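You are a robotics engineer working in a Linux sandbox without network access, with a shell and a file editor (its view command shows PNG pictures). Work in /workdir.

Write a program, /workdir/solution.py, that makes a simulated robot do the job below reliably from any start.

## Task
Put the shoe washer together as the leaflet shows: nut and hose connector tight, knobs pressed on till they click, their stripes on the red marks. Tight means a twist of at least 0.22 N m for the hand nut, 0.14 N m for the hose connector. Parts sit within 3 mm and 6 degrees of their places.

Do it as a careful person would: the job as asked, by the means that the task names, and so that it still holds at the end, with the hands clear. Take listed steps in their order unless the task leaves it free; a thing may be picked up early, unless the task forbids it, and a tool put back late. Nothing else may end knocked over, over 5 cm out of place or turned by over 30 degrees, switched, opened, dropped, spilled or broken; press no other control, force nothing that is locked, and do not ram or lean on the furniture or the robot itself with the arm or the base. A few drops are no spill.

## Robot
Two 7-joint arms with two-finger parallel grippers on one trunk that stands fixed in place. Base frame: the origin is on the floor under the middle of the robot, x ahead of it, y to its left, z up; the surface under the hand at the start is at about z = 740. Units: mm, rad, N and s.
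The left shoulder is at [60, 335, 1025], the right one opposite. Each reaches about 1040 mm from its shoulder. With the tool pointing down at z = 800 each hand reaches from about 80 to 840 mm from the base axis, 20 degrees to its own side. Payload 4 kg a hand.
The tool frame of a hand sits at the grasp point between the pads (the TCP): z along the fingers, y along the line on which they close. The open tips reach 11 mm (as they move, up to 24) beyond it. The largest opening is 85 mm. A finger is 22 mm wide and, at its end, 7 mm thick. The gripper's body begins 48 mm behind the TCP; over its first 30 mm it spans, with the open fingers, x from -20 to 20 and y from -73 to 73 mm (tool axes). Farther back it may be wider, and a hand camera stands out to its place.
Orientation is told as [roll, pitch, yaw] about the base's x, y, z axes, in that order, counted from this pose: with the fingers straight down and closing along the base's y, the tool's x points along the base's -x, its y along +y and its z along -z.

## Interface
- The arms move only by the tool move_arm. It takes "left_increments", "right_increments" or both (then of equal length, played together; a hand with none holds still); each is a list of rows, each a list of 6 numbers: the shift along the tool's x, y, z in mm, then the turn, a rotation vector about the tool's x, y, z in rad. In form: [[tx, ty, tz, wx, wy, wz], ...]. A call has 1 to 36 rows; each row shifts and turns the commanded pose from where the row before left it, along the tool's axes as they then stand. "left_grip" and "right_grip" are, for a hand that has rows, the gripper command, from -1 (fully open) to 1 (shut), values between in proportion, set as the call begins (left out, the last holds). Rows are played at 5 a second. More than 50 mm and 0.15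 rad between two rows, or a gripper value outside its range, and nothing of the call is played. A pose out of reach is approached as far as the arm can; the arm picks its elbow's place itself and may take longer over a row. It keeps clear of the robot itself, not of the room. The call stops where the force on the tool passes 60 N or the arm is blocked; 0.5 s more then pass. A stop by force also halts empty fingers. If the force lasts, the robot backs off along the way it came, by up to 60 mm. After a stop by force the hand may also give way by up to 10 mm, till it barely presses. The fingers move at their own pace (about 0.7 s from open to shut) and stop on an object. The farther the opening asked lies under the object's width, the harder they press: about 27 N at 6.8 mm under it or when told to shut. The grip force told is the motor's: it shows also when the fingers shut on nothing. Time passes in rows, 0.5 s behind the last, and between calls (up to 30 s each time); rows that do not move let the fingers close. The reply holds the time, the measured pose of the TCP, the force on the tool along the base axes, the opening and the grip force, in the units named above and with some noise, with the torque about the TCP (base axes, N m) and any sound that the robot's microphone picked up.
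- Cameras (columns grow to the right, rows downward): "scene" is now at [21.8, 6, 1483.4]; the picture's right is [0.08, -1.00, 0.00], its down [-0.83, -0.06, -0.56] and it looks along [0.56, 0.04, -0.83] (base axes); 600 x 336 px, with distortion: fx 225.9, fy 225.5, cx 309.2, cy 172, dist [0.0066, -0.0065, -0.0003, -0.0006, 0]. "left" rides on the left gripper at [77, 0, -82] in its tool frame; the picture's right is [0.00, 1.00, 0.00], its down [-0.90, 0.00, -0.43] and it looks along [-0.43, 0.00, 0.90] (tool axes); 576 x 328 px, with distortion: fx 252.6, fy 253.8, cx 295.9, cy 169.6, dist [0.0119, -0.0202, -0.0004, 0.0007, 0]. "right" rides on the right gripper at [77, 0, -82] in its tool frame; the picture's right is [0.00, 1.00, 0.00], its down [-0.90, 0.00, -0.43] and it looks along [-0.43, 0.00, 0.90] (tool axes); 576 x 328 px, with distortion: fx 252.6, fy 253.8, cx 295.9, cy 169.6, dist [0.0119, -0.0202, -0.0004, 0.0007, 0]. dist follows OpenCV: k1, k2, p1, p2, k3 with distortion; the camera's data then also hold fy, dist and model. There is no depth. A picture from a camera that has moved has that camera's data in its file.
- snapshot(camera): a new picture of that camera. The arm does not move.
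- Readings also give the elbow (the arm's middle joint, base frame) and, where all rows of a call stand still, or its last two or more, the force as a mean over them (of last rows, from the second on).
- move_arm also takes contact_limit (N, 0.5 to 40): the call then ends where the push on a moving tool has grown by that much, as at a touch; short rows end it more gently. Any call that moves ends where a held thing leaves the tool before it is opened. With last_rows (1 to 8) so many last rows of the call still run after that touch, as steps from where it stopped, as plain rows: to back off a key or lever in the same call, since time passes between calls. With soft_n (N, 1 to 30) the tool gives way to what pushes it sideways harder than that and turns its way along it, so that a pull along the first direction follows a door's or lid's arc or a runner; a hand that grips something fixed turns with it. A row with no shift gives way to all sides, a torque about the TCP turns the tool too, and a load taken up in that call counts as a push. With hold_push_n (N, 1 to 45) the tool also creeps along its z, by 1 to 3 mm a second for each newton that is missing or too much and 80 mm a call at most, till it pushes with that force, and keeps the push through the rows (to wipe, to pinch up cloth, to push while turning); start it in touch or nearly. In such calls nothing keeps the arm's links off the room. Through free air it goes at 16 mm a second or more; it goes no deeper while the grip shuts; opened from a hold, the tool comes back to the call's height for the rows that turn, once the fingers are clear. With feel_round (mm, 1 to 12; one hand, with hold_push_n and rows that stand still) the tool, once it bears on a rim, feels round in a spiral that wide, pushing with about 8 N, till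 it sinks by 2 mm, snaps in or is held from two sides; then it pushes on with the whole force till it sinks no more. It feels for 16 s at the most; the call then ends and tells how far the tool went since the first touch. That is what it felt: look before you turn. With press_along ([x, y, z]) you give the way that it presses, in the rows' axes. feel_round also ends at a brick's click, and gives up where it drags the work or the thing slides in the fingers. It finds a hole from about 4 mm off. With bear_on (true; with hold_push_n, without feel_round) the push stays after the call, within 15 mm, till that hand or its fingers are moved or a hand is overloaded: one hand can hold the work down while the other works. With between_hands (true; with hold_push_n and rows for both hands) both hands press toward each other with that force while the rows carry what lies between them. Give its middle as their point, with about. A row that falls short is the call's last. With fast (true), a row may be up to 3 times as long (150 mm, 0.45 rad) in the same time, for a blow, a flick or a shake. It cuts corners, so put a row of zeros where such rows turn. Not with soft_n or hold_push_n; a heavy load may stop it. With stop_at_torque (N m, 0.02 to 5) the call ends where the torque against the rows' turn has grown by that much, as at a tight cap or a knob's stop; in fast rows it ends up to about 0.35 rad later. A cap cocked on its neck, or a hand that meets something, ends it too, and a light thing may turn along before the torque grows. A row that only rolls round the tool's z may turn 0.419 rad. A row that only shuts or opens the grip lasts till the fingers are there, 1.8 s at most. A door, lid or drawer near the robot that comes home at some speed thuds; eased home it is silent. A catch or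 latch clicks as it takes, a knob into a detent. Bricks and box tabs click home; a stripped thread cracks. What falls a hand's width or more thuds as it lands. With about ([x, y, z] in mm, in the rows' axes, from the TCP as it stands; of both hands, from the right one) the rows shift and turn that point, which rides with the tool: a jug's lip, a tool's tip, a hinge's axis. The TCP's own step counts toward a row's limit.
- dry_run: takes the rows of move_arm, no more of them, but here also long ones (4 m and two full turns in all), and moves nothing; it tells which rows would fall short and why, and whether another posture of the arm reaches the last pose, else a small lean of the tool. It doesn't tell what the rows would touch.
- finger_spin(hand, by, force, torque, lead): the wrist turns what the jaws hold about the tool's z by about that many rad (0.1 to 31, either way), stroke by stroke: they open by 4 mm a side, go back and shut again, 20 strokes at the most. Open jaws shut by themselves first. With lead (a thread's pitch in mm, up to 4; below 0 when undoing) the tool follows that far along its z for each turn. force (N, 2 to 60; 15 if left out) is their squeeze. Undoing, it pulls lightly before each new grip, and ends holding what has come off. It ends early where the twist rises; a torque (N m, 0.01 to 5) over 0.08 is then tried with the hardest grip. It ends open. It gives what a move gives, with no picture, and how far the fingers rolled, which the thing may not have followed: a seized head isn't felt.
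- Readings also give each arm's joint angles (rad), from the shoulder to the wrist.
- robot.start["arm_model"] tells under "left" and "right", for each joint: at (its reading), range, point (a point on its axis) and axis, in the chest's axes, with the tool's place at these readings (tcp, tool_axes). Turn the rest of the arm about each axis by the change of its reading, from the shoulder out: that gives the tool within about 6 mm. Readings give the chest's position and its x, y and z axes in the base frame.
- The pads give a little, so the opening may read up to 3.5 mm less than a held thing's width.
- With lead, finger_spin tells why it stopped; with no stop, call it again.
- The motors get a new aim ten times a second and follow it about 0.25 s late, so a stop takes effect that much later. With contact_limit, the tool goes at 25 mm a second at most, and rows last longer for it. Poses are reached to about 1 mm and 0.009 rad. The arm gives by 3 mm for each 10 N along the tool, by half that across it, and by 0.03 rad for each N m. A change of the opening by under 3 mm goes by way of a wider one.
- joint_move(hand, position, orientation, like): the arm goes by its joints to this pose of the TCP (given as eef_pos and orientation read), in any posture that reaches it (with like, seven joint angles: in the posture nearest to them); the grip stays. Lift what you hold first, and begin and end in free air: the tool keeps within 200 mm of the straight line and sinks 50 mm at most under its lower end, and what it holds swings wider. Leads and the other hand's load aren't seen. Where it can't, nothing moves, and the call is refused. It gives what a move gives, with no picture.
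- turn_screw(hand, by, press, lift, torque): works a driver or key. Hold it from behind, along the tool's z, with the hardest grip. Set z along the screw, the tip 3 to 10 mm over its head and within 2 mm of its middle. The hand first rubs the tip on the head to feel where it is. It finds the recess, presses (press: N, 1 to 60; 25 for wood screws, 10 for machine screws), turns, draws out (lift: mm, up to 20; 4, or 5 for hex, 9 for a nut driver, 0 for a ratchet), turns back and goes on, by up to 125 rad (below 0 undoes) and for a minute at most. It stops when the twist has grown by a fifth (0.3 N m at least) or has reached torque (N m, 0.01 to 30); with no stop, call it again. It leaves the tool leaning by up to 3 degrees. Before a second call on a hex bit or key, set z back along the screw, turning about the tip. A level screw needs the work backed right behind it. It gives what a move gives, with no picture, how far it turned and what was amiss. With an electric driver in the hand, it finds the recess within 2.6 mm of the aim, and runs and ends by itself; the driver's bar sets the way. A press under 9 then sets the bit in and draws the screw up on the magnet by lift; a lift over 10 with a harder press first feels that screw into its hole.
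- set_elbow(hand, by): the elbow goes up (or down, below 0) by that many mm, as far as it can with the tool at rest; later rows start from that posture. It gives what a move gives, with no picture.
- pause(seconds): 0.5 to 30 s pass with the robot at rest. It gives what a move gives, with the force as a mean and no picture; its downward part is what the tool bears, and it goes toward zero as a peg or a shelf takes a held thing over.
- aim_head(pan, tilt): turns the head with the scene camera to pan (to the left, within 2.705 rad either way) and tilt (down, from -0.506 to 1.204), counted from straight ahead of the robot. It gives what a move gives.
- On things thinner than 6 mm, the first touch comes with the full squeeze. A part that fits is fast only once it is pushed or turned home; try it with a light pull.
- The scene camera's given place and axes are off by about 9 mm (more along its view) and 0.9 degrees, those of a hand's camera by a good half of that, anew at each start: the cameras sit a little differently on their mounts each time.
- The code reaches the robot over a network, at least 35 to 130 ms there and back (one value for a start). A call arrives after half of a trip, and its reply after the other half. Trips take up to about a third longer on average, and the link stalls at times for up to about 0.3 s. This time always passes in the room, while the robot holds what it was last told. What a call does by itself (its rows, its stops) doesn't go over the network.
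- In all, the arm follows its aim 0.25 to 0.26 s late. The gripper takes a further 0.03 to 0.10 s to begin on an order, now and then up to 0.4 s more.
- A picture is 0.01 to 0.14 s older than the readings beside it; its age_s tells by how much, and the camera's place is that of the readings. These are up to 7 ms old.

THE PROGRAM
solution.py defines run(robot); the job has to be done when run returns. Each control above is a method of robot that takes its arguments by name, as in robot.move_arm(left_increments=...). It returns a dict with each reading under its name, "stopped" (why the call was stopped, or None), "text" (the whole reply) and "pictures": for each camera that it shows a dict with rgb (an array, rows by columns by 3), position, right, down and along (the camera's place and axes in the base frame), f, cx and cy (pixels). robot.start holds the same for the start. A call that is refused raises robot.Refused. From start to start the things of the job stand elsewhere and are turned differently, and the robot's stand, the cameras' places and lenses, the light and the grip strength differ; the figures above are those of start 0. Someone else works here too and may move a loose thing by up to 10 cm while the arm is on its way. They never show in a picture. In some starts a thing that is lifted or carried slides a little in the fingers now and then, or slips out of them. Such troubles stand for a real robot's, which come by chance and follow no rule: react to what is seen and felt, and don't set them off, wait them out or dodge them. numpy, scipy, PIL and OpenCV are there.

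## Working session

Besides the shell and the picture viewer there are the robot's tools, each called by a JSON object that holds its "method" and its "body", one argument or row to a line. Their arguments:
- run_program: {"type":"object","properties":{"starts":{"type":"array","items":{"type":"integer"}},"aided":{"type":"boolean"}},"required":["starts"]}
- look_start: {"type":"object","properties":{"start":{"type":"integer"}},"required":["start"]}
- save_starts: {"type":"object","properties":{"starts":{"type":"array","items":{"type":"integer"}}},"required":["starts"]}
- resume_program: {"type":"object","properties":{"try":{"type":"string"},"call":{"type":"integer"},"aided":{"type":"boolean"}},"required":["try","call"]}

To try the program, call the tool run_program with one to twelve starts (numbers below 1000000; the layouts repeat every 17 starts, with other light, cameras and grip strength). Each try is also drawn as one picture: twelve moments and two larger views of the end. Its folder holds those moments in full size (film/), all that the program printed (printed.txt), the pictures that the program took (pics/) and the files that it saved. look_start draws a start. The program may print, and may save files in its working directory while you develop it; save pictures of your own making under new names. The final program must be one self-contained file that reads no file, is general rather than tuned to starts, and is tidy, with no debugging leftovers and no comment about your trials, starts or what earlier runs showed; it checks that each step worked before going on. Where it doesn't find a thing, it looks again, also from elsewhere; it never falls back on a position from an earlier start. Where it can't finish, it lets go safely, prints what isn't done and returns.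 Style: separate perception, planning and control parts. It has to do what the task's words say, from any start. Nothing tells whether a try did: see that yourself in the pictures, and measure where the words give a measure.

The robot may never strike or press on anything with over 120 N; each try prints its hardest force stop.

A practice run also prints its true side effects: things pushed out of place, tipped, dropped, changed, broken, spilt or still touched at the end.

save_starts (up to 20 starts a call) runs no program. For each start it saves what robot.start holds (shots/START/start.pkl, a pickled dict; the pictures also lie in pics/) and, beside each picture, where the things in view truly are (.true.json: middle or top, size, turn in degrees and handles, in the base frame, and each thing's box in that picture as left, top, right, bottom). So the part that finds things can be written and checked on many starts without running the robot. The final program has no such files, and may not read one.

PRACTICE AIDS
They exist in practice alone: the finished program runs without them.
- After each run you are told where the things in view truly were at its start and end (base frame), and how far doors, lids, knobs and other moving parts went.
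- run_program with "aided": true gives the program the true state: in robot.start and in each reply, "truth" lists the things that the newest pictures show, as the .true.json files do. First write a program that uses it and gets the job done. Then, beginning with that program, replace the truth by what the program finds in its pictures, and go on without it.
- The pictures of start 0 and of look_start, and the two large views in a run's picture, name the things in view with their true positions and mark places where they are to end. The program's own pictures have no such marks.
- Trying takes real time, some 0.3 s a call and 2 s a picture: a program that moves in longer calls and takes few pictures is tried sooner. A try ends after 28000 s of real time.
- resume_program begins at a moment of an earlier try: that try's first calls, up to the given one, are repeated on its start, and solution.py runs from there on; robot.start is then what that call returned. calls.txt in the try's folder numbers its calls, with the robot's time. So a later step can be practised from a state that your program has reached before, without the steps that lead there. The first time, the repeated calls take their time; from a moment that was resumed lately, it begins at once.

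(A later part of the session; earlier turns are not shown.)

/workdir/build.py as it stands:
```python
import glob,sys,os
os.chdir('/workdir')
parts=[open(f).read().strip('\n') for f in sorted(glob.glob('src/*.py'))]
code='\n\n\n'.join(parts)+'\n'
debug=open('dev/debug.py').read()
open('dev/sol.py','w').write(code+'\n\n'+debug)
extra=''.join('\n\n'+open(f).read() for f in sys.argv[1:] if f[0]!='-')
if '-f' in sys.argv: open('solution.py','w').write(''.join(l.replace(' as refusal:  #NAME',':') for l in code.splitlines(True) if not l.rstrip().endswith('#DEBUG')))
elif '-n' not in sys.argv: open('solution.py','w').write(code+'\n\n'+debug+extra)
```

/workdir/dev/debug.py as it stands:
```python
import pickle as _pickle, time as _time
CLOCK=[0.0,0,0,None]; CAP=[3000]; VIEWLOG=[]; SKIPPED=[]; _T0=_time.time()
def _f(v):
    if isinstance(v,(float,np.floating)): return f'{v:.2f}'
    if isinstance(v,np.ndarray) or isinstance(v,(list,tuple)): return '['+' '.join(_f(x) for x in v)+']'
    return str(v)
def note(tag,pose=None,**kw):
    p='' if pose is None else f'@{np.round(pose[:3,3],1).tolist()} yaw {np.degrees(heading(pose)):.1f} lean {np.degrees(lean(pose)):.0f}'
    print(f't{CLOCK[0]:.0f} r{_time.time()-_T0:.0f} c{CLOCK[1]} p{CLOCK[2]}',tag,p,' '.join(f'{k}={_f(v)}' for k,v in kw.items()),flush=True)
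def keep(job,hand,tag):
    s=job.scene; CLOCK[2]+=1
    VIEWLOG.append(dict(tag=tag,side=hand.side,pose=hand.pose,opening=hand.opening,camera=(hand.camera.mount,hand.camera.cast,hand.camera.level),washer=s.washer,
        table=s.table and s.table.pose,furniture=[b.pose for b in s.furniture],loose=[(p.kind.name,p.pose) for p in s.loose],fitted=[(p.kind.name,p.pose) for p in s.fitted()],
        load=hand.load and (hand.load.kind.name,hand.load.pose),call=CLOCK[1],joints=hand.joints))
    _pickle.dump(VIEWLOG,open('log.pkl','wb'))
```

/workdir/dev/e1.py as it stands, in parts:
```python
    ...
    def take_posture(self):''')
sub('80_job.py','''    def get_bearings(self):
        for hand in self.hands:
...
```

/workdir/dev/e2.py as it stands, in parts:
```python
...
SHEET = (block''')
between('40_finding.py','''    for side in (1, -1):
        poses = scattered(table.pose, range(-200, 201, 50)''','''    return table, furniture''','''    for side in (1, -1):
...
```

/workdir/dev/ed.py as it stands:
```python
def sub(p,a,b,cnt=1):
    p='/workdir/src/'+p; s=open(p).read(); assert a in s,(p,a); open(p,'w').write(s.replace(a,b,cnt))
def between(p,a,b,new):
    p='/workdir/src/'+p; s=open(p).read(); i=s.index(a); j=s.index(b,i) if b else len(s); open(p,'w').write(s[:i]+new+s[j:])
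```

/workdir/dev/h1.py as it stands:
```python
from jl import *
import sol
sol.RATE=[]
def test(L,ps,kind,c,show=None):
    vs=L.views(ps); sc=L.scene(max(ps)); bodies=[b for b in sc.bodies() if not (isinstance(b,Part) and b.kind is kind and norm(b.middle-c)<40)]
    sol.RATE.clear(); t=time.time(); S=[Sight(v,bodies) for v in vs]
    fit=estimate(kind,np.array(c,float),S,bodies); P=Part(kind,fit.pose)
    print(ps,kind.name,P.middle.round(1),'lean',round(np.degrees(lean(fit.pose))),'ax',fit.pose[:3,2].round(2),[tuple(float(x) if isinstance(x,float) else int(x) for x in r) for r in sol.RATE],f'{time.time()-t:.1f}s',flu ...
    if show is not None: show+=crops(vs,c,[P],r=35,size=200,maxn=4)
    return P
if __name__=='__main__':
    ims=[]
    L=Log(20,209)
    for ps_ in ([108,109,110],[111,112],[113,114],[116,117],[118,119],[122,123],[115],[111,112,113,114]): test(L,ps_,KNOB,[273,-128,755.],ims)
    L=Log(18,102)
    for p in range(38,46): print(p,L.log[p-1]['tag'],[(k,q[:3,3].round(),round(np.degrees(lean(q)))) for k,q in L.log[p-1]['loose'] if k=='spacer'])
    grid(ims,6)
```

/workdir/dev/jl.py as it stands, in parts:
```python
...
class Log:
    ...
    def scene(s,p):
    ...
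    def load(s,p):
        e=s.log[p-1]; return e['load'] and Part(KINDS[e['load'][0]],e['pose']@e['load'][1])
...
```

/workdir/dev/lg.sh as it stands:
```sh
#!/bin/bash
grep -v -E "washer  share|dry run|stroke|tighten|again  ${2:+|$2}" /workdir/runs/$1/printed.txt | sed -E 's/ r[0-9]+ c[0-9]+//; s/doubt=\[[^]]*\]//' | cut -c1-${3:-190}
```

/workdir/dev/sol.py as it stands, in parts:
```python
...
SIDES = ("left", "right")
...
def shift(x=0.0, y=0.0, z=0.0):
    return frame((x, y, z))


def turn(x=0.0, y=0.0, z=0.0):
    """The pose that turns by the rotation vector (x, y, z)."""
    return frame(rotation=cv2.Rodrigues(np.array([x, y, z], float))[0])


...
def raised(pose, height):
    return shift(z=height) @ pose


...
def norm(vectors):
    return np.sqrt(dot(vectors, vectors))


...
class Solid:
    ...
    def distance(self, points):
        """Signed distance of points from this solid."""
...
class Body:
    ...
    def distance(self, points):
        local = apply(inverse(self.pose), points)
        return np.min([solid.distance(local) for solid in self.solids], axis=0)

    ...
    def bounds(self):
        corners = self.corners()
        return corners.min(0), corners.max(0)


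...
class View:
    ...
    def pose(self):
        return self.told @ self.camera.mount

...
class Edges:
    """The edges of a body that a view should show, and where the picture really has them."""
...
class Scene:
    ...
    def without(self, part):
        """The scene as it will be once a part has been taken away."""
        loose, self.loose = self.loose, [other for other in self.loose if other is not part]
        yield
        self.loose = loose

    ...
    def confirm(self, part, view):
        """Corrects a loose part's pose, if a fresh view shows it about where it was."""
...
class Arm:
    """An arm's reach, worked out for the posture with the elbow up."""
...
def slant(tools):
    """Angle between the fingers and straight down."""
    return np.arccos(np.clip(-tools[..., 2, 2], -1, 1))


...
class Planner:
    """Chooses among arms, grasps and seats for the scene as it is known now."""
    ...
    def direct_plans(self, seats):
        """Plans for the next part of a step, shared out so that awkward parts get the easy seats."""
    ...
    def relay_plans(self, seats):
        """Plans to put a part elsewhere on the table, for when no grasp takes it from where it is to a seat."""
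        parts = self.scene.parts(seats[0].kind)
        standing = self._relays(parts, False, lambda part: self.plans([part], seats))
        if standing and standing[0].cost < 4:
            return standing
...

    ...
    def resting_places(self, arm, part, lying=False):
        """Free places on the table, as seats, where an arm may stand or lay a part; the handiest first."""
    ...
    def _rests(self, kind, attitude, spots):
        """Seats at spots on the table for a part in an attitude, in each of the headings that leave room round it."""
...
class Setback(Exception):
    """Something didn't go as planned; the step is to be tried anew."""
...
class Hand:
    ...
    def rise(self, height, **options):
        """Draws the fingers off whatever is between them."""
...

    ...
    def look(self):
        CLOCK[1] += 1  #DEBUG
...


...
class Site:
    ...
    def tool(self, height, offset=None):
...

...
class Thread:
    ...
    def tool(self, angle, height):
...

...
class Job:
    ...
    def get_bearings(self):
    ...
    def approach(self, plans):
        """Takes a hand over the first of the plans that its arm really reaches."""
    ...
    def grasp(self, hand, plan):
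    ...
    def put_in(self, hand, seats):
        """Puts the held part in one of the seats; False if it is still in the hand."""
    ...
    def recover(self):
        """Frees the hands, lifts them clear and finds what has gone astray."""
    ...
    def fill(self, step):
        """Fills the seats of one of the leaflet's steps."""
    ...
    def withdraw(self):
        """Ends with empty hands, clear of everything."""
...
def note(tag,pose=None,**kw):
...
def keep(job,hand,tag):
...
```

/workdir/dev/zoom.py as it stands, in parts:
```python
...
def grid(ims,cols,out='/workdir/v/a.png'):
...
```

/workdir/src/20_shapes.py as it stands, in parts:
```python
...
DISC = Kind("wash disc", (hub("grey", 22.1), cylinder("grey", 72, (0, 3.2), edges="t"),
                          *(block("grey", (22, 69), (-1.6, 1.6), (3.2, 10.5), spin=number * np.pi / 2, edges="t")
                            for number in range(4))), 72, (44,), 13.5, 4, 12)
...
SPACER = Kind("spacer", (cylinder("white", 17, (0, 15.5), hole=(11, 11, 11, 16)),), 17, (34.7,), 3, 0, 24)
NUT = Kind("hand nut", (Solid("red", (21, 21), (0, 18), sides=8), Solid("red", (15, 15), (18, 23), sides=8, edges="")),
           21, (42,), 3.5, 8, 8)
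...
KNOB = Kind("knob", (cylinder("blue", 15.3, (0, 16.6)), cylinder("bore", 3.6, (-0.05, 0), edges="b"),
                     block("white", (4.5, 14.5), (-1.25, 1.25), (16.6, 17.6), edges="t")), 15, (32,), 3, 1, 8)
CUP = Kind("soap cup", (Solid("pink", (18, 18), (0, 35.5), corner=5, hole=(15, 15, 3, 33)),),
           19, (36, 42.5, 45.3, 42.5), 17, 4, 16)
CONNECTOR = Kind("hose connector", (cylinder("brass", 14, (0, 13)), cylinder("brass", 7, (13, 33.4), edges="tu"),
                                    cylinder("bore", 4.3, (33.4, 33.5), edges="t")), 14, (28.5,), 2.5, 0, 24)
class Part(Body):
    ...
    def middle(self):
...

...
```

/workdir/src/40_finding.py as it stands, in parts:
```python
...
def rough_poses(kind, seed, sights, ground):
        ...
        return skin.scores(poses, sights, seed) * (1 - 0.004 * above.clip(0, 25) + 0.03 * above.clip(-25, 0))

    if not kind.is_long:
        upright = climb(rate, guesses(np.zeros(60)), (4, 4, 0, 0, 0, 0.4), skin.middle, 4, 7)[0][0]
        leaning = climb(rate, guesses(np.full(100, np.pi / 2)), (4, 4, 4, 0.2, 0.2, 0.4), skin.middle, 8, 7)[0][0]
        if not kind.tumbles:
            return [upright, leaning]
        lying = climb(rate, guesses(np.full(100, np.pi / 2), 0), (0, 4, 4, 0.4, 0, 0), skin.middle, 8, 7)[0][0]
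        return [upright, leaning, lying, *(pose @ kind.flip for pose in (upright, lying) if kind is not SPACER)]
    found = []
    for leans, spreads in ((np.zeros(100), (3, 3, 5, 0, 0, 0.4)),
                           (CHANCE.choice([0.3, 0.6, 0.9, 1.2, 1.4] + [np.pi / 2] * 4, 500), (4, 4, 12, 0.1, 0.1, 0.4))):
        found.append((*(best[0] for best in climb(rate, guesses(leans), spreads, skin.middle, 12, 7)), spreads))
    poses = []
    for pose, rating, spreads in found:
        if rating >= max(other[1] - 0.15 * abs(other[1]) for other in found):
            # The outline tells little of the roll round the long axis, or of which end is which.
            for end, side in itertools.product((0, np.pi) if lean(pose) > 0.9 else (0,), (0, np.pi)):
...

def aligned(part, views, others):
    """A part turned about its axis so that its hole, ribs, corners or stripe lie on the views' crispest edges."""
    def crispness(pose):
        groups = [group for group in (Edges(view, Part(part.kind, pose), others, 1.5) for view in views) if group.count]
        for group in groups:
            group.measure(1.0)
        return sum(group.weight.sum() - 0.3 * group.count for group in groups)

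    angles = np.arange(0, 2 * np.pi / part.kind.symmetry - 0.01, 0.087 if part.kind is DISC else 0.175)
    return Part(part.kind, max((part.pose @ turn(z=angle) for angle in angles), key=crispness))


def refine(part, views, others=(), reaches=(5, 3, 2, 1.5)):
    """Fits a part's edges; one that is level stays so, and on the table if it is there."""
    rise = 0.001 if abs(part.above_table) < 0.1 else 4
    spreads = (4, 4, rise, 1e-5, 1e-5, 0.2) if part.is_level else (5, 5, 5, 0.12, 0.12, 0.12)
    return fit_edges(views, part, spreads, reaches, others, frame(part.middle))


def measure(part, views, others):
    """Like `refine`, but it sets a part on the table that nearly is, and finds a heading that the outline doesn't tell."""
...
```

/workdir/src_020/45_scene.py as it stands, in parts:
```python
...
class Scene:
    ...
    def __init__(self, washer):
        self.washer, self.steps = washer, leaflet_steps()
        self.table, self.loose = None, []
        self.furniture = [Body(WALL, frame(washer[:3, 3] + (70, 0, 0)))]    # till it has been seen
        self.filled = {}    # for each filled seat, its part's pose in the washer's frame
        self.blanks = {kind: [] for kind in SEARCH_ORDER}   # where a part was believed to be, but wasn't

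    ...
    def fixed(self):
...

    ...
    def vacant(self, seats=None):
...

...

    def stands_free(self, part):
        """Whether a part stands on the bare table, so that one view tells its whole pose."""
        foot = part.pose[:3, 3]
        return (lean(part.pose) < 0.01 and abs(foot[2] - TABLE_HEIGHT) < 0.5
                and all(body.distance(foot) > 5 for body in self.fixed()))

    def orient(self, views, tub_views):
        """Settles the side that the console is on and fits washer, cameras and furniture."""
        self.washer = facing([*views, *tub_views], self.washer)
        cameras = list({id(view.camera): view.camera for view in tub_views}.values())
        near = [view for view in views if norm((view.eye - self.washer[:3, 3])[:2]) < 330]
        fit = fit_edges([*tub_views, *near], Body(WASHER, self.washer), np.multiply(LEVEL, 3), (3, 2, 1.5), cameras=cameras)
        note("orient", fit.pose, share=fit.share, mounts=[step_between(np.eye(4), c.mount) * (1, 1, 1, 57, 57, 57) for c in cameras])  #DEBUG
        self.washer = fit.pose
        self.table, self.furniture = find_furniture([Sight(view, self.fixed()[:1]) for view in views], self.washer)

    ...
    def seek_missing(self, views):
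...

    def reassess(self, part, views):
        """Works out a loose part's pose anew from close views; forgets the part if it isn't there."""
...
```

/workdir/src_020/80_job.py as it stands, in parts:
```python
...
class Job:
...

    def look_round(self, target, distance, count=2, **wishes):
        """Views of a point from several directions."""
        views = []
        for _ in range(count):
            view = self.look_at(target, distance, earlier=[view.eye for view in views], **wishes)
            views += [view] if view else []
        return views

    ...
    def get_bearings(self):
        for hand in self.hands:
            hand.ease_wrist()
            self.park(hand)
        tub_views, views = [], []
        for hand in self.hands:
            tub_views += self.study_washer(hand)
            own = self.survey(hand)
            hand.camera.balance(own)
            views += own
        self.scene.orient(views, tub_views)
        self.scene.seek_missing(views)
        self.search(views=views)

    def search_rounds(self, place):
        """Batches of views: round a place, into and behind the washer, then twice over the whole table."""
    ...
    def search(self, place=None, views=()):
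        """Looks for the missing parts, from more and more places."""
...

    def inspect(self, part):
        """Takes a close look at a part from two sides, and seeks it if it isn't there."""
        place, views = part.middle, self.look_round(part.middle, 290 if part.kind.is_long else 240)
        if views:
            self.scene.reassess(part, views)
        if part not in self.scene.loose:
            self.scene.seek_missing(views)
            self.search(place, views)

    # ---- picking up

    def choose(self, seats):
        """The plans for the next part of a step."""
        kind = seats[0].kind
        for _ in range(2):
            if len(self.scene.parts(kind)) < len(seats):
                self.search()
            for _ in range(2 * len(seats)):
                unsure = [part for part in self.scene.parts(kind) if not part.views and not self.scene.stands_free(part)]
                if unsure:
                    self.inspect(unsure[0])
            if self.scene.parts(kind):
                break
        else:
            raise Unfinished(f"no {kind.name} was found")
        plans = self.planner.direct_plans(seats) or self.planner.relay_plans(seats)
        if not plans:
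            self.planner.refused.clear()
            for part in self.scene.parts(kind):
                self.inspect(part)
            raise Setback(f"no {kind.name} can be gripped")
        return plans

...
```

```bash
cd /workdir/dev; export OMP_NUM_THREADS=1 OPENBLAS_NUM_THREADS=1; python3 - <<'E'
from ed import *
between('40_finding.py','def aligned(','def refine(','''def aligned(part, views, others):
    """A part turned so that its hole, ribs, corners or stripe lie on the views' crispest edges."""
    def crispness(pose):
        groups = [group for group in (Edges(view, Part(part.kind, pose), others, 1.5) for view in views) if group.count]
        for group in groups:
            group.measure(1.0)
        return sum(group.weight.sum() - 0.3 * group.count for group in groups)

    def best(pose):
        angles = np.arange(0, 2 * np.pi / part.kind.symmetry - 0.01, 0.087 if part.kind is DISC else 0.175)
        return max((pose @ turn(z=angle) for angle in angles), key=crispness)

    kept = best(part.pose)
    flipped = best(part.pose @ part.kind.flip) if part.kind.tumbles else kept
    return Part(part.kind, flipped if crispness(flipped) > crispness(kept) + 5 else kept)


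''')
sub('40_finding.py','''        return [upright, leaning, lying, *(pose @ kind.flip for pose in (upright, lying) if kind is not SPACER)]
''','''        return [upright, leaning, lying, *([upright @ kind.flip] if kind is NUT else [])]
''')
sub('45_scene.py','''        self.filled = {}    # for each''','''        self.plain = []     # the parts that have stood on the bare table from the first: one view tells their pose
        self.filled = {}    # for each''')
between('45_scene.py','    def stands_free(','    def orient(','''    def stands_free(self, part):
        return (part.is_upright and abs(part.above_table) < 0.5
                and all(body.distance(part.pose[:3, 3]) > 5 for body in self.fixed()))

''')
sub('80_job.py','''        self.scene.seek_missing(views)
        self.search(views=views)
''','''        self.scene.seek_missing(views)
        self.scene.plain = [part for part in self.scene.loose if self.scene.stands_free(part)]
        self.search(views=views)
''')
sub('80_job.py','not part.views and not self.scene.stands_free(part)]','not part.views and part not in self.scene.plain]')
sub('80_job.py','''    def look_round(self, target, distance, count=2, **wishes):
        """Views of a point from several directions."""
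        views = []
        for _ in range(count):''','''    def look_round(self, target, distance, count=2, views=(), **wishes):
        """Views of a point from several directions, added to those that there are."""
        views = [*views]
        for _ in range(count):''')
between('80_job.py','    def inspect(','    # ---- picking up','''    def inspect(self, part):
        """Takes a close look at a part from two sides, or four if it has tumbled, and seeks it if it isn't there."""
        place, views = part.middle, self.look_round(part.middle, 290 if part.kind.is_long else 240)
        if views:
            self.scene.reassess(part, views)
        if part in self.scene.loose and part.kind.tumbles and not part.is_upright:
            views = self.look_round(part.middle, 240, 2, views)
            self.scene.reassess(part, views)
        if part not in self.scene.loose:
            self.scene.seek_missing(views)
            self.search(place, views)

''')
E
cd ..; python3 build.py -n; cd dev; cat > h3.py <<'E'
from h1 import *
ims=[]
L=Log(20,209)
for ps_ in ([108,109,110],[111,112],[113,114],[122,123],[111,112,113,114]): P=test(L,ps_,KNOB,[273,-128,755.],ims)
L2=Log(18,102)
for ps_ in ([37,38,39],[40,41],[42,43],[40,41,42,43]): test(L2,ps_,SPACER,[770,52,757.],ims)
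grid(ims,7)
sc=L.scene(114); sc.loose=[p for p in sc.loose if not (p.kind is KNOB and norm(p.middle-P.middle)<40)]+[P]
st=pickle.load(open('/workdir/shots/5/start.pkl','rb')); Pl=Planner(sc,[Arm(s,st) for s in SIDES]); seats=sc.vacant(sc.steps[-3]); t=time.time()
print([(p.kind.name,p.middle.round()) for p in sc.loose])
print(len(Pl.direct_plans(seats))); pl=Pl.relay_plans(seats); print(time.time()-t,len(pl))
for p in pl[:5]: print(p.arm.side,round(p.cost,2),p.width,p.opening,np.degrees(slant(p.tool)).round(),p.tool[:3,3].round(),ps(sc.washer@p.seat.pose))
E
python3 h3.py
```

```text
[108, 109, 110] knob [ 277.5 -128.7  755.3] lean 90 ax [-0.9   0.44 -0.  ] [(0, -50, 1623, 0.45), (131, 98, 2228, 0.51), (90, 154, 2238, 0.75)] 1.6s
[111, 112] knob [ 278.9 -130.   755.3] lean 90 ax [ 0.88 -0.48 -0.  ] [(0, -103, 1059, 0.38), (119, -24, 1469, 0.43), (90, -28, 1436, 0.72)] 1.1s
[113, 114] knob [ 278.7 -129.5  755.3] lean 90 ax [ 0.88 -0.48  0.  ] [(0, -99, 1034, 0.41), (139, -24, 1038, 0.36), (90, -29, 1271, 0.67)] 1.1s
[122, 123] knob [ 278.5 -129.6  755.3] lean 90 ax [ 0.88 -0.48  0.  ] [(0, -122, 1026, 0.43), (129, 52, 1147, 0.53), (90, -29, 1293, 0.7)] 1.0s
[111, 112, 113, 114] knob [ 278.7 -129.7  755.3] lean 90 ax [ 0.88 -0.47  0.  ] [(0, -10, 2133, 0.41), (117, -23, 2761, 0.48), (90, -28, 2734, 0.7)] 2.1s
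[37, 38, 39] spacer [771.   51.5 757. ] lean 90 ax [-0.11  0.99 -0.  ] [(0, 165, 85, 0.65), (94, 95, 1363, 0.94), (90, 96, 1306, 0.93)] 0.5s
[40, 41] spacer [770.3  51.9 757. ] lean 90 ax [-0.09  1.    0.  ] [(0, -71, -13, 0.67), (94, 95, 779, 0.96), (90, 95, 724, 0.97)] 0.2s
[42, 43] spacer [770.2  51.8 757. ] lean 90 ax [-0.09  1.    0.  ] [(0, -18, -37, 0.65), (94, 96, 758, 0.91), (90, 95, 708, 0.94)] 0.2s
[40, 41, 42, 43] spacer [770.2  51.9 757. ] lean 90 ax [-0.09  1.    0.  ] [(0, -34, -45, 0.62), (96, 101, 1402, 0.8), (90, 95, 1433, 0.96)] 0.4s
[('soap cup', array([ 581., -337.,  758.])), ('hose connector', array([ 352., -336.,  757.])), ('knob', array([ 279., -130.,  755.]))]
0
2.0431110858917236 25
left 3.3 17.6 39.6 25.0 [ 275. -137.  772.] [504.5, 591.76, 755.24] yaw -117.95 lean 90.0
left 3.3 17.6 39.6 25.0 [ 275. -137.  772.] [499.3, 587.47, 755.24] yaw -162.95 lean 90.0
left 3.3 17.6 39.6 25.0 [ 275. -137.  772.] [492.6, 588.12, 755.24] yaw 152.05 lean 90.0
left 3.3 17.6 39.6 25.0 [ 275. -137.  772.] [500.86, 603.66, 755.24] yaw -27.95 lean 90.0
left 3.3 17.6 39.6 25.0 [ 275. -137.  772.] [409.3, 587.69, 755.25] yaw -162.95 lean 90.0
```

View /workdir/v/a.png

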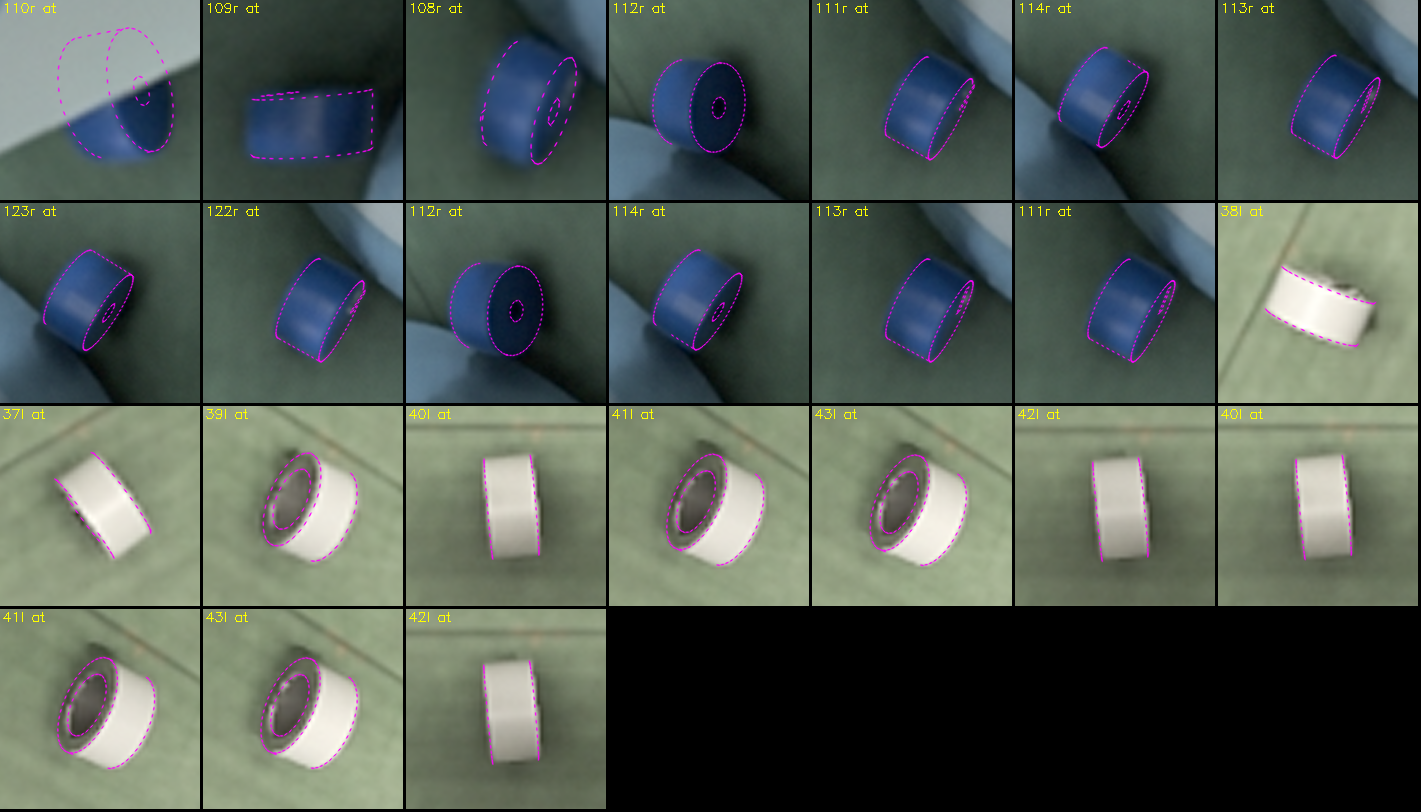

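```bash
cd /workdir; export OMP_NUM_THREADS=1 OPENBLAS_NUM_THREADS=1; python3 - <<'E'
import pickle
for n in (0,1,2,3,4,5,6): print(n,pickle.load(open(f'shots/{n}/start.pkl','rb'))['left_eef_pos'])
E
cat > dev/x_tumble.py <<'E'
def _tip(job, part, tilts):
    kind = part.kind
    for tilt in tilts:
        attitude = turn(y=tilt) @ shift(z=-kind.height / 2)
        attitude = raised(attitude, -Part(kind, attitude).bounds[0][2])
        for attempt in range(3):
            plans = []
            for arm in job.planner.arms:
                spots = [(job.scene.washer @ s.pose)[:3, 3] for s in job.planner.resting_places(arm, part)][::8]
                with job.scene.without(part):
                    seats = job.planner._rests(kind, attitude, spots)
                plans += job.planner.plans([part], seats, [arm])
            plans.sort(key=lambda p: p.cost)
            note("HARNESS tip " + kind.name, part.pose, tilt=tilt, plans=len(plans))
            try:
                hand, plan = job.approach(plans)
                job.scene.confirm(part, hand.look()); keep(job, hand, "hover")
                hand, plan = job.approach(job.planner.plans([part], [plan.seat], [hand.arm], plan.tool))
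                job.grasp(hand, plan); hand.rise(70)
                if job.put_in(hand, [plan.seat]):
                    part = job.scene.loose[-1]; job.inspect(part)
                    break
                raise Setback("harness")
            except Setback as s:
                print("harness setback", s); job.recover(); part = job.scene.parts(kind)[-1]; job.inspect(part)
    if part in job.scene.loose: job.scene.loose.remove(part)
    job.search(part.middle)
def run(robot):
    CAP[0] = 3500
    job = Job(robot); job.get_bearings(); sc = job.scene; Q = np.pi / 2
    x = robot.start["left_eef_pos"][0]
    try:
        if abs(x - 427.4) < 1:
            a, b = sc.parts(KNOB); _tip(job, a, [Q]); _tip(job, b, [Q, 2 * Q]); _tip(job, sc.parts(CUP)[0], [Q]); _tip(job, sc.parts(CONNECTOR)[0], [Q])
            steps = sc.steps[-3:]
        else:
            _tip(job, sc.parts(NUT)[0], [Q, 2 * Q]); _tip(job, sc.parts(CUP)[0], [Q, 2 * Q]); _tip(job, sc.parts(SPACER)[0], [Q])
            steps = [*sc.steps[:7], sc.steps[8], sc.steps[-2]]
        note("HARNESS DONE")
        for step in steps: job.fill(step)
    except (Unfinished, Setback, robot.Refused) as reason:
        print(f"Stopping: {reason}.")
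    job.withdraw()
E
python3 build.py dev/x_tumble.py; cd dev; python3 g1.py 0,1,3,9
```

```text
0 [427.4, 169.8, 1095.7]
1 [420.3, 186.4, 1141.0]
2 [359.6, 110.2, 1162.0]
3 [351.0, 134.9, 1162.4]
4 [414.7, 198.1, 1140.0]
5 [427.7, 169.3, 1103.8]
6 [429.4, 164.3, 1081.5]
0 6 
1 9 wall RELAY2s:r0.7/1>0w22z85@[ 725. -394.]lie wall :r2.8/44>46
3 7 space:l3.0/37>37 wall RELAY2s:l2.7/31>19w32z85@[526. 553.]lie wall :l4.1/47>46 knob:l2.5/27>27
9 6 
```

{"method": "run_program", "body": {
  "starts": [0,2]
}}

```text
start 0: the program ran to its end; ended at 693 s after 378 calls; force stops 0; side effects: none; picture: runs/021_start0/film.png
truly, at the start (base frame, mm): shoe washer middle [482.0, 0.0, 863.0], turned -90.0 degrees; wall brush middle [415.0, 527.0, 825.0], turned 37.0 degrees; wall brush middle [325.0, 496.0, 825.0], turned -11.0 degrees; lint filter middle [649.0, 195.0, 825.0], turned 89.0 degrees; wall brush middle [581.0, 200.0, 825.0], turned -111.0 degrees; wall brush middle [290.0, -410.0, 835.0], turned -90.0 degrees; wall brush middle [366.0, -465.0, 825.0], turned 172.0 degrees; lint filter middle [719.0, -444.0, 825.0], turned 17.0 degrees; wall brush middle [552.0, -230.0, 825.0], turned -35.0 degrees; wash disc middle [354.0, 258.0, 755.0], turned -86.0 degrees; black brush ring middle [448.0, -232.0, 755.0], turned -80.0 degrees; orange brush ring middle [707.0, -254.0, 755.0], turned 86.0 degrees; spindle spacer middle [493.0, 232.0, 748.0], turned -99.0 degrees; yellow brush ring middle [291.0, -239.0, 755.0], turned -35.0 degrees; soap cup middle [448.0, -326.0, 758.0], turned -97.0 degrees; hand nut middle [621.0, 325.0, 751.0], turned 168.0 degrees
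truly, at the end (base frame, mm): shoe washer middle [482.0, 0.0, 863.0], turned -90.0 degrees; wall brush middle [415.0, 527.0, 825.0], turned 37.0 degrees; wall brush middle [325.0, 496.0, 825.0], turned -11.0 degrees; lint filter middle [649.0, 195.0, 825.0], turned 89.0 degrees; wall brush middle [581.0, 200.0, 825.0], turned -111.0 degrees; wall brush middle [290.0, -410.0, 835.0], turned -90.0 degrees; wall brush middle [366.0, -465.0, 825.0], turned 172.0 degrees; lint filter middle [719.0, -444.0, 825.0], turned 17.0 degrees; wall brush middle [552.0, -230.0, 825.0], turned -35.0 degrees; wash disc middle [354.0, 258.0, 755.0], turned -86.0 degrees; black brush ring middle [448.0, -232.0, 755.0], turned -80.0 degrees; spindle spacer middle [760.0, 37.0, 748.0], turned 160.0 degrees; orange brush ring middle [707.0, -254.0, 755.0], turned 86.0 degrees; spindle spacer middle [493.0, 232.0, 748.0], turned -99.0 degrees; yellow brush ring middle [291.0, -239.0, 755.0], turned -35.0 degrees; soap cup middle [640.0, -33.0, 993.0], turned 180.0 degrees
connector @[558.0, -329.2, 768.4] yaw 63.8 lean 166 side=right cost=1.00 slant=14.00 opening=50.50 seat=[190.00 -100.00 235.00] way=screw
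t578 r581 c321 p83 confirm hose connector @[560.1, -325.3, 740.0] yaw 43.4 lean 0 share=0.94 overlap=0.87 views=1.00 moved=[0.06 -0.13 0.00 -0.00 0.00 9.59]
t586 r588 c327 p83 grip  blocked=False opening=28.90 width=28.50 F=[-0.11 -0.07 0.29] M=[0.01 0.00 -0.02] off=[0.86 -0.70 -0.22 -0.11 -0.13 -0.02]
t594 r599 c332 p84 held hose connector  slip=[-0.00 0.00 0.00 0.00 -0.00 -0.00] slant=14.10 drop=0.00 w=28.90 q=[-0.14 0.93 -1.24 0.92 0.74 1.51 0.57]
t594 r599 c332 p84 washer  share=0.93 moved=[0.59 -0.07 -0.05] doubt=[0.05 0.10 0.03]
t596 r603 c334 p84 lower  to=-8 at=5.57 touched=True F=[-0.50 -0.50 1.20] M=[0.02 0.01 -0.01] off=[0.23 0.34 5.57 0.31 -0.09 0.32]
t596 r604 c336 p84 thread  low=-2.40 high=0.90 height=5.07
t602 r613 c337 p84 stroke  resisted=False angle=-2.40 height=4.50 z=5.07 F=[2.40 4.90 -2.50] M=[0.09 -0.03 0.05] w=28.90
t615 r629 c342 p84 stroke  resisted=False angle=-2.40 height=3.75 z=4.67 F=[0.50 0.40 0.10] M=[0.04 -0.05 -0.04] w=29.00
t627 r647 c347 p84 stroke  resisted=False angle=-2.40 height=3.00 z=3.56 F=[2.80 -2.20 0.20] M=[-0.01 0.02 0.05] w=28.10
t640 r666 c352 p84 stroke  resisted=False angle=-2.40 height=2.25 z=1.97 F=[-0.50 0.30 0.50] M=[0.04 -0.02 -0.02] w=28.20
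t654 r694 c357 p84 stroke  resisted=False angle=-2.40 height=1.50 z=1.57 F=[-0.20 1.20 -1.80] M=[-0.01 0.00 0.00] w=27.80
t668 r721 c362 p84 stroke  resisted=False angle=-2.40 height=0.75 z=0.97 F=[-0.80 -2.80 -0.30] M=[0.00 -0.06 0.02] w=27.70
t677 r734 c367 p84 stroke  resisted=True angle=0.10 height=0.60 z=1.04 F=[-0.70 0.20 0.80] M=[-0.05 -0.03 -0.10] w=27.90
t678 r737 c368 p84 tighten  angle=0.00 z=0.97 twist=0.16 F=[-2.20 -0.40 0.30]
t679 r739 c369 p84 tighten  angle=-0.05 z=0.87 twist=0.23 F=[0.70 0.20 0.30]
t680 r741 c370 p84 tighten  angle=-0.10 z=0.87 twist=0.24 F=[-2.80 -1.00 -0.50]
t681 r743 c371 p84 tighten  angle=-0.15 z=0.86 twist=0.23 F=[-0.40 -0.40 0.20]
t682 r745 c372 p84 tighten  angle=-0.20 z=0.76 twist=0.19 F=[-0.20 0.60 -0.10]
t683 r747 c373 p84 tighten  angle=-0.25 z=0.97 twist=0.22 F=[0.40 0.10 0.90]
t684 r748 c374 p84 tighten  angle=-0.30 z=0.97 twist=0.33 F=[-0.50 0.60 1.10]
t685 r749 c375 p84 again  twist=0.30
t688 r753 c378 p85 washer  share=0.97 moved=[0.04 -0.43 -0.03] doubt=[0.07 0.09 0.04]
t688 r753 c378 p85 seated hose connector  share=0.96 overlap=0.77 views=1.00 error=[-0.68 -0.33 -1.17 -1.10]

start 2: the program ran to its end; ended at 1123 s after 580 calls; force stops 0; side effects: none; picture: runs/021_start2/film.png
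truly, at the start (base frame, mm): shoe washer middle [409.0, -65.0, 863.0], turned -94.0 degrees; wall brush middle [571.0, 319.0, 825.0], turned -103.0 degrees; wall brush middle [538.0, 258.0, 825.0], turned -23.0 degrees; lint filter middle [660.0, 133.0, 825.0], turned 116.0 degrees; wall brush middle [494.0, 476.0, 825.0], turned 71.0 degrees; wall brush middle [240.0, -526.0, 825.0], turned 103.0 degrees; wall brush middle [288.0, -415.0, 825.0], turned -33.0 degrees; lint filter middle [370.0, -523.0, 825.0], turned 33.0 degrees; wall brush middle [652.0, -397.0, 825.0], turned 86.0 degrees; wash disc middle [296.0, 207.0, 755.0], turned -97.0 degrees; black brush ring middle [400.0, -300.0, 755.0], turned -90.0 degrees; spindle spacer middle [422.0, 206.0, 748.0], turned -66.0 degrees; orange brush ring middle [553.0, -306.0, 755.0], turned -97.0 degrees; spindle spacer middle [342.0, 442.0, 748.0], turned -113.0 degrees; yellow brush ring middle [290.0, -308.0, 755.0], turned 80.0 degrees; hand nut middle [576.0, 152.0, 751.0], turned -62.0 degrees
truly, at the end (base frame, mm): shoe washer middle [409.0, -65.0, 863.0], turned -94.0 degrees; wall brush middle [571.0, 319.0, 825.0], turned -103.0 degrees; wall brush middle [538.0, 258.0, 825.0], turned -23.0 degrees; lint filter middle [386.0, 71.0, 910.0], turned -3.0 degrees; wall brush middle [494.0, 476.0, 825.0], turned 71.0 degrees; wall brush middle [240.0, -526.0, 825.0], turned 103.0 degrees; wall brush middle [288.0, -415.0, 825.0], turned -33.0 degrees; lint filter middle [368.0, -196.0, 910.0], turned 177.0 degrees; wall brush middle [652.0, -397.0, 825.0], turned 86.0 degrees; wash disc middle [377.0, -62.0, 819.0], turned 176.0 degrees; black brush ring middle [378.0, -62.0, 849.0], turned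 -93.0 degrees; orange brush ring middle [377.0, -62.0, 895.0], turned -94.0 degrees; yellow brush ring middle [377.0, -63.0, 941.0], turned 86.0 degrees; soap cup middle [564.0, -108.0, 993.0], turned 177.0 degrees; hand nut middle [377.0, -63.0, 967.0], turned -87.0 degrees; control knob middle [384.0, -389.0, 749.0], turned -86.0 degrees
=[0.46 -0.22 -0.65] M=[-0.03 -0.09 0.02] off=[-1.08 1.32 99.17 0.40 0.23 -0.12]
t1021 r1500 c522 p95 lower  to=-3 at=0.99 touched=True F=[-0.80 -0.50 0.40] M=[0.07 -0.04 0.01] off=[-0.82 0.55 0.99 0.12 0.17 -0.12]
t1024 r1512 c524 p95 pull  held=True F=[-0.19 -0.11 -0.70] off=[-0.70 0.36 3.99] start=[0.00 0.00]
t1029 r1523 c528 p96 washer  share=1.00 moved=[0.35 0.01 0.05] doubt=[0.09 0.08 0.04]
t1029 r1523 c528 p96 seated lint filter  share=0.90 overlap=0.79 views=0.93 error=[0.89 -0.34 -0.75 -1.63]
t1047 r1541 c536 p98 reassess soap cup @[679.3, -31.4, 740.0] yaw -64.8 lean 0 share=0.97 overlap=0.73 moved=[0.21 1.58]
t1058 r1550 c539 p98 plan soap cup @[679.3, -31.4, 780.2] yaw 25.2 lean 180 side=right cost=0.91 slant=0.00 opening=58.00 seat=[190.00 -33.00 235.00] way=set
t1058 r1551 c540 p99 confirm soap cup @[679.4, -31.6, 740.0] yaw -64.9 lean 0 share=0.92 overlap=0.84 views=1.00 moved=[0.17 0.06 -0.00 -0.00 -0.00 -0.06]
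t1066 r1557 c545 p99 grip  blocked=False opening=0.00 width=36.00 F=[-0.02 -0.02 -0.02] M=[-0.01 0.01 0.00] off=[-0.18 0.40 0.40 -0.11 0.29 -0.19]
t1078 r1570 c553 p101 reassess soap cup @[663.5, -48.7, 755.3] yaw -177.2 lean 90 share=0.18 overlap=0.00 moved=[27.96 2.44]
t1078 r1571 c553 p101 found soap cup @[750.9, -39.8, 740.0] yaw 21.5 lean 0 m=[0.84 1.38 0.98]
Trying again: the fingers missed the soap cup.
t1088 r1582 c559 p103 reassess soap cup @[751.0, -39.6, 740.0] yaw 21.7 lean 0 share=0.95 overlap=0.82 moved=[0.20 0.00]
t1093 r1586 c561 p103 plan soap cup @[747.2, -41.2, 782.2] yaw 21.7 lean 166 side=right cost=1.06 slant=14.00 opening=58.00 seat=[190.00 -33.00 235.00] way=set
t1093 r1587 c562 p104 confirm soap cup @[751.0, -39.7, 740.0] yaw 21.7 lean 0 share=0.88 overlap=0.82 views=1.00 moved=[0.00 -0.04 -0.00 0.00 -0.00 0.01]
t1100 r1593 c567 p104 grip  blocked=False opening=35.80 width=36.00 F=[-0.03 0.01 0.11] M=[-0.01 0.03 -0.04] off=[0.07 0.40 -0.42 -0.12 0.09 0.03]
t1108 r1604 c572 p105 held soap cup  slip=[0.00 0.00 0.00 -0.00 -0.00 -0.00] slant=13.81 drop=0.00 w=35.80 q=[1.05 0.55 0.97 1.36 -0.40 1.23 -0.17]
t1108 r1604 c572 p105 washer  share=0.90 moved=[-0.31 0.03 -0.06] doubt=[0.13 0.40 0.11]
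t1115 r1616 c577 p105 lower  to=-8 at=0.48 touched=True F=[1.10 0.80 0.90] M=[0.00 -0.06 -0.02] off=[-0.53 0.11 0.48 -0.11 0.00 0.15]
t1118 r1622 c580 p106 washer  share=0.99 moved=[0.00 0.32 -0.06] doubt=[0.11 0.27 0.08]
t1118 r1622 c580 p106 seated soap cup  share=0.98 overlap=0.84 views=1.00 error=[-0.69 -0.28 -1.50 0.24]
```

```bash
cd /workdir/dev; ./lg.sh 021_start0 "lower|laid|seated|held|found [^kshc]|calib|orient" 170 | head -90
```

```text
t130 p23 found hand nut @[621.0, 325.4, 740.0] yaw 123.2 lean 0 m=[0.77 5.00 0.93]
t130 p23 found soap cup @[448.0, -326.4, 740.0] yaw 82.6 lean 0 m=[0.89 4.00 0.98]
t130 p23 found hose connector @[560.1, -325.5, 740.0] yaw -145.7 lean 0 m=[0.84 5.93 0.98]
t130 p23 found knob @[609.1, 517.6, 740.0] yaw 37.2 lean 0 m=[0.86 5.00 0.85]
t130 p23 found knob @[334.3, -341.6, 740.0] yaw -2.2 lean 0 m=[0.86 3.98 0.89]
t130 p23 found spacer @[492.6, 232.1, 740.0] yaw 177.8 lean 0 m=[0.79 5.90 0.99]
t130 p23 found spacer @[760.3, 37.2, 740.0] yaw -141.4 lean 0 m=[0.80 2.00 1.00]
t130 p23 HARNESS tip knob @[609.1, 517.6, 740.0] yaw 37.2 lean 0 tilt=1.57 plans=0
harness setback no way leads to the part
t170 p25 reassess knob @[334.0, -341.0, 740.0] yaw -6.1 lean 0 share=0.74 overlap=0.88 moved=[0.70 0.07]
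t170 p25 HARNESS tip knob @[334.0, -341.0, 740.0] yaw -6.1 lean 0 tilt=1.57 plans=0
harness setback no way leads to the part
t180 p27 reassess knob @[332.9, -342.4, 740.0] yaw -0.8 lean 0 share=0.68 overlap=0.87 moved=[1.83 0.09]
t180 p27 HARNESS tip knob @[332.9, -342.4, 740.0] yaw -0.8 lean 0 tilt=1.57 plans=0
harness setback no way leads to the part
t191 p29 reassess knob @[334.3, -341.4, 740.1] yaw -4.4 lean 0 share=0.76 overlap=0.88 moved=[1.70 0.06]
t191 p29 SEARCH  missing=[knob] place=[334.27 -341.38 748.85]
t205 p32 found knob @[334.6, -341.3, 740.1] yaw -4.1 lean 0 m=[0.84 3.00 0.86]
t205 p32 HARNESS tip knob @[334.3, -341.4, 740.1] yaw -4.4 lean 0 tilt=1.57 plans=0
harness setback no way leads to the part
t218 p34 reassess knob @[334.1, -341.1, 740.1] yaw -6.7 lean 0 share=0.70 overlap=0.87 moved=[0.55 0.05]
t218 p34 HARNESS tip knob @[334.1, -341.1, 740.1] yaw -6.7 lean 0 tilt=1.57 plans=0
harness setback no way leads to the part
t229 p36 reassess knob @[334.6, -341.4, 740.0] yaw -3.6 lean 0 share=0.80 overlap=0.87 moved=[0.54 0.05]
t229 p36 HARNESS tip knob @[334.6, -341.4, 740.0] yaw -3.6 lean 0 tilt=1.57 plans=0
harness setback no way leads to the part
t240 p38 reassess knob @[334.6, -341.5, 740.0] yaw -3.8 lean 0 share=0.77 overlap=0.88 moved=[0.07 0.00]
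t240 p38 HARNESS tip knob @[334.6, -341.5, 740.0] yaw -3.8 lean 0 tilt=3.14 plans=0
harness setback no way leads to the part
t251 p40 reassess knob @[334.7, -341.6, 740.0] yaw -3.2 lean 0 share=0.78 overlap=0.87 moved=[0.15 0.01]
t251 p40 HARNESS tip knob @[334.7, -341.6, 740.0] yaw -3.2 lean 0 tilt=3.14 plans=0
harness setback no way leads to the part
t263 p42 reassess knob @[334.0, -340.7, 740.1] yaw -7.8 lean 0 share=0.79 overlap=0.87 moved=[1.07 0.08]
t263 p42 HARNESS tip knob @[334.0, -340.7, 740.1] yaw -7.8 lean 0 tilt=3.14 plans=0
harness setback no way leads to the part
t274 p44 reassess knob @[334.5, -341.5, 740.1] yaw -3.3 lean 0 share=0.84 overlap=0.87 moved=[0.97 0.08]
t274 p44 SEARCH  missing=[knob] place=[334.55 -341.54 748.85]
t288 p47 found knob @[334.6, -341.5, 740.0] yaw -3.8 lean 0 m=[0.83 3.00 0.83]
t288 p47 HARNESS tip soap cup @[448.0, -326.4, 740.0] yaw 82.6 lean 0 tilt=1.57 plans=0
harness setback no way leads to the part
t300 p49 reassess soap cup @[447.9, -326.3, 740.0] yaw 82.6 lean 0 share=0.89 overlap=0.81 moved=[0.17 0.00]
t300 p49 HARNESS tip soap cup @[447.9, -326.3, 740.0] yaw 82.6 lean 0 tilt=1.57 plans=0
harness setback no way leads to the part
t310 p51 reassess soap cup @[447.9, -326.5, 740.0] yaw -97.4 lean 0 share=0.93 overlap=0.81 moved=[0.20 3.14]
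t310 p51 HARNESS tip soap cup @[447.9, -326.5, 740.0] yaw -97.4 lean 0 tilt=1.57 plans=0
harness setback no way leads to the part
t320 p53 reassess soap cup @[447.8, -326.4, 740.0] yaw -97.4 lean 0 share=0.96 overlap=0.82 moved=[0.16 0.00]
t320 p53 SEARCH  missing=[soap cup] place=[447.76 -326.37 757.75]
t333 p56 found soap cup @[448.3, -326.3, 740.0] yaw 82.5 lean 0 m=[0.87 3.00 0.99]
t333 p56 HARNESS tip hose connector @[560.1, -325.5, 740.0] yaw -145.7 lean 0 tilt=1.57 plans=4
t341 p56 confirm hose connector @[559.4, -326.1, 740.0] yaw -143.6 lean 0 share=0.92 overlap=0.93 views=1.00 moved=[0.95 0.16 -0.00 0.00 -0.00 2.10]
harness setback no way leads to the part
t355 p59 reassess hose connector @[560.4, -325.8, 740.0] yaw 135.3 lean 0 share=1.00 overlap=0.79 moved=[1.01 1.42]
t355 p59 HARNESS tip hose connector @[560.4, -325.8, 740.0] yaw 135.3 lean 0 tilt=1.57 plans=0
harness setback no way leads to the part
t365 p61 reassess hose connector @[560.4, -325.9, 740.0] yaw 138.4 lean 0 share=1.00 overlap=0.79 moved=[0.12 0.05]
t365 p61 HARNESS tip hose connector @[560.4, -325.9, 740.0] yaw 138.4 lean 0 tilt=1.57 plans=0
harness setback no way leads to the part
t375 p63 reassess hose connector @[560.2, -325.9, 740.0] yaw 145.5 lean 0 share=0.99 overlap=0.79 moved=[0.20 0.12]
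t375 p63 SEARCH  missing=[hose connector] place=[560.25 -325.86 756.75]
t390 p66 found hose connector @[560.2, -325.6, 740.0] yaw 31.6 lean 0 m=[0.76 3.00 0.97]
t390 p66 HARNESS DONE  
t403 p68 reassess knob @[334.2, -340.9, 740.0] yaw -6.5 lean 0 share=0.77 overlap=0.89 moved=[0.76 0.05]
t420 p68 plan knob @[604.9, 518.2, 768.6] yaw -7.8 lean 166 side=left cost=0.90 slant=14.00 opening=54.00 seat=[190.00 100.00 235.00] way=click
t420 p69 confirm knob @[609.9, 517.2, 740.0] yaw 38.3 lean 0 share=0.78 overlap=0.90 views=1.00 moved=[0.40 -0.78 0.00 -0.00 -0.00 1.17]
t428 p69 grip  blocked=False opening=31.90 width=32.00 F=[-0.07 -0.01 -0.06] M=[-0.03 0.01 0.01] off=[-1.36 0.39 -0.10 -0.31 -0.13 -0.37]
t444 p70 HEARD  what=snap
t459 p71 plan knob @[335.1, -332.9, 769.1] yaw 83.5 lean 153 side=left cost=2.20 slant=27.00 opening=54.00 seat=[190.00 36.00 235.00] way=click
t459 p72 confirm knob @[334.3, -341.0, 740.1] yaw -6.0 lean 0 share=0.78 overlap=0.92 views=1.00 moved=[0.09 -0.13 0.00 0.00 0.00 0.43]
t468 p72 grip  blocked=False opening=32.50 width=32.00 F=[0.03 0.01 0.14] M=[0.04 -0.03 0.02] off=[0.54 0.04 -0.17 0.17 0.13 -0.46]
t493 p73 HEARD  what=snap
t526 p77 reassess soap cup @[448.2, -326.3, 740.0] yaw 82.6 lean 0 share=0.95 overlap=0.79 moved=[0.07 0.00]
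t530 p77 plan soap cup @[447.7, -330.4, 782.2] yaw 82.6 lean 166 side=right cost=0.79 slant=14.00 opening=58.00 seat=[190.00 -33.00 235.00] way=set
t530 p78 confirm soap cup @[448.4, -326.2, 740.0] yaw 82.8 lean 0 share=1.00 overlap=0.92 views=1.00 moved=[0.07 -0.10 -0.00 0.00 0.00 0.12]
t538 p78 grip  blocked=False opening=36.10 width=36.00 F=[0.11 0.11 -0.12] M=[0.02 0.00 0.01] off=[0.07 -0.76 0.40 -0.21 0.09 -0.06]
t567 p82 reassess hose connector @[559.9, -325.3, 740.0] yaw 33.8 lean 0 share=0.99 overlap=0.91 moved=[0.48 0.04]
t578 p82 plan hose connector @[558.0, -329.2, 768.4] yaw 63.8 lean 166 side=right cost=1.00 slant=14.00 opening=50.50 seat=[190.00 -100.00 235.00] way=screw
t578 p83 confirm hose connector @[560.1, -325.3, 740.0] yaw 43.4 lean 0 share=0.94 overlap=0.87 views=1.00 moved=[0.06 -0.13 0.00 -0.00 0.00 9.59]
t586 p83 grip  blocked=False opening=28.90 width=28.50 F=[-0.11 -0.07 0.29] M=[0.01 0.00 -0.02] off=[0.86 -0.70 -0.22 -0.11 -0.13 -0.02]
t596 p84 thread  low=-2.40 high=0.90 height=5.07
```

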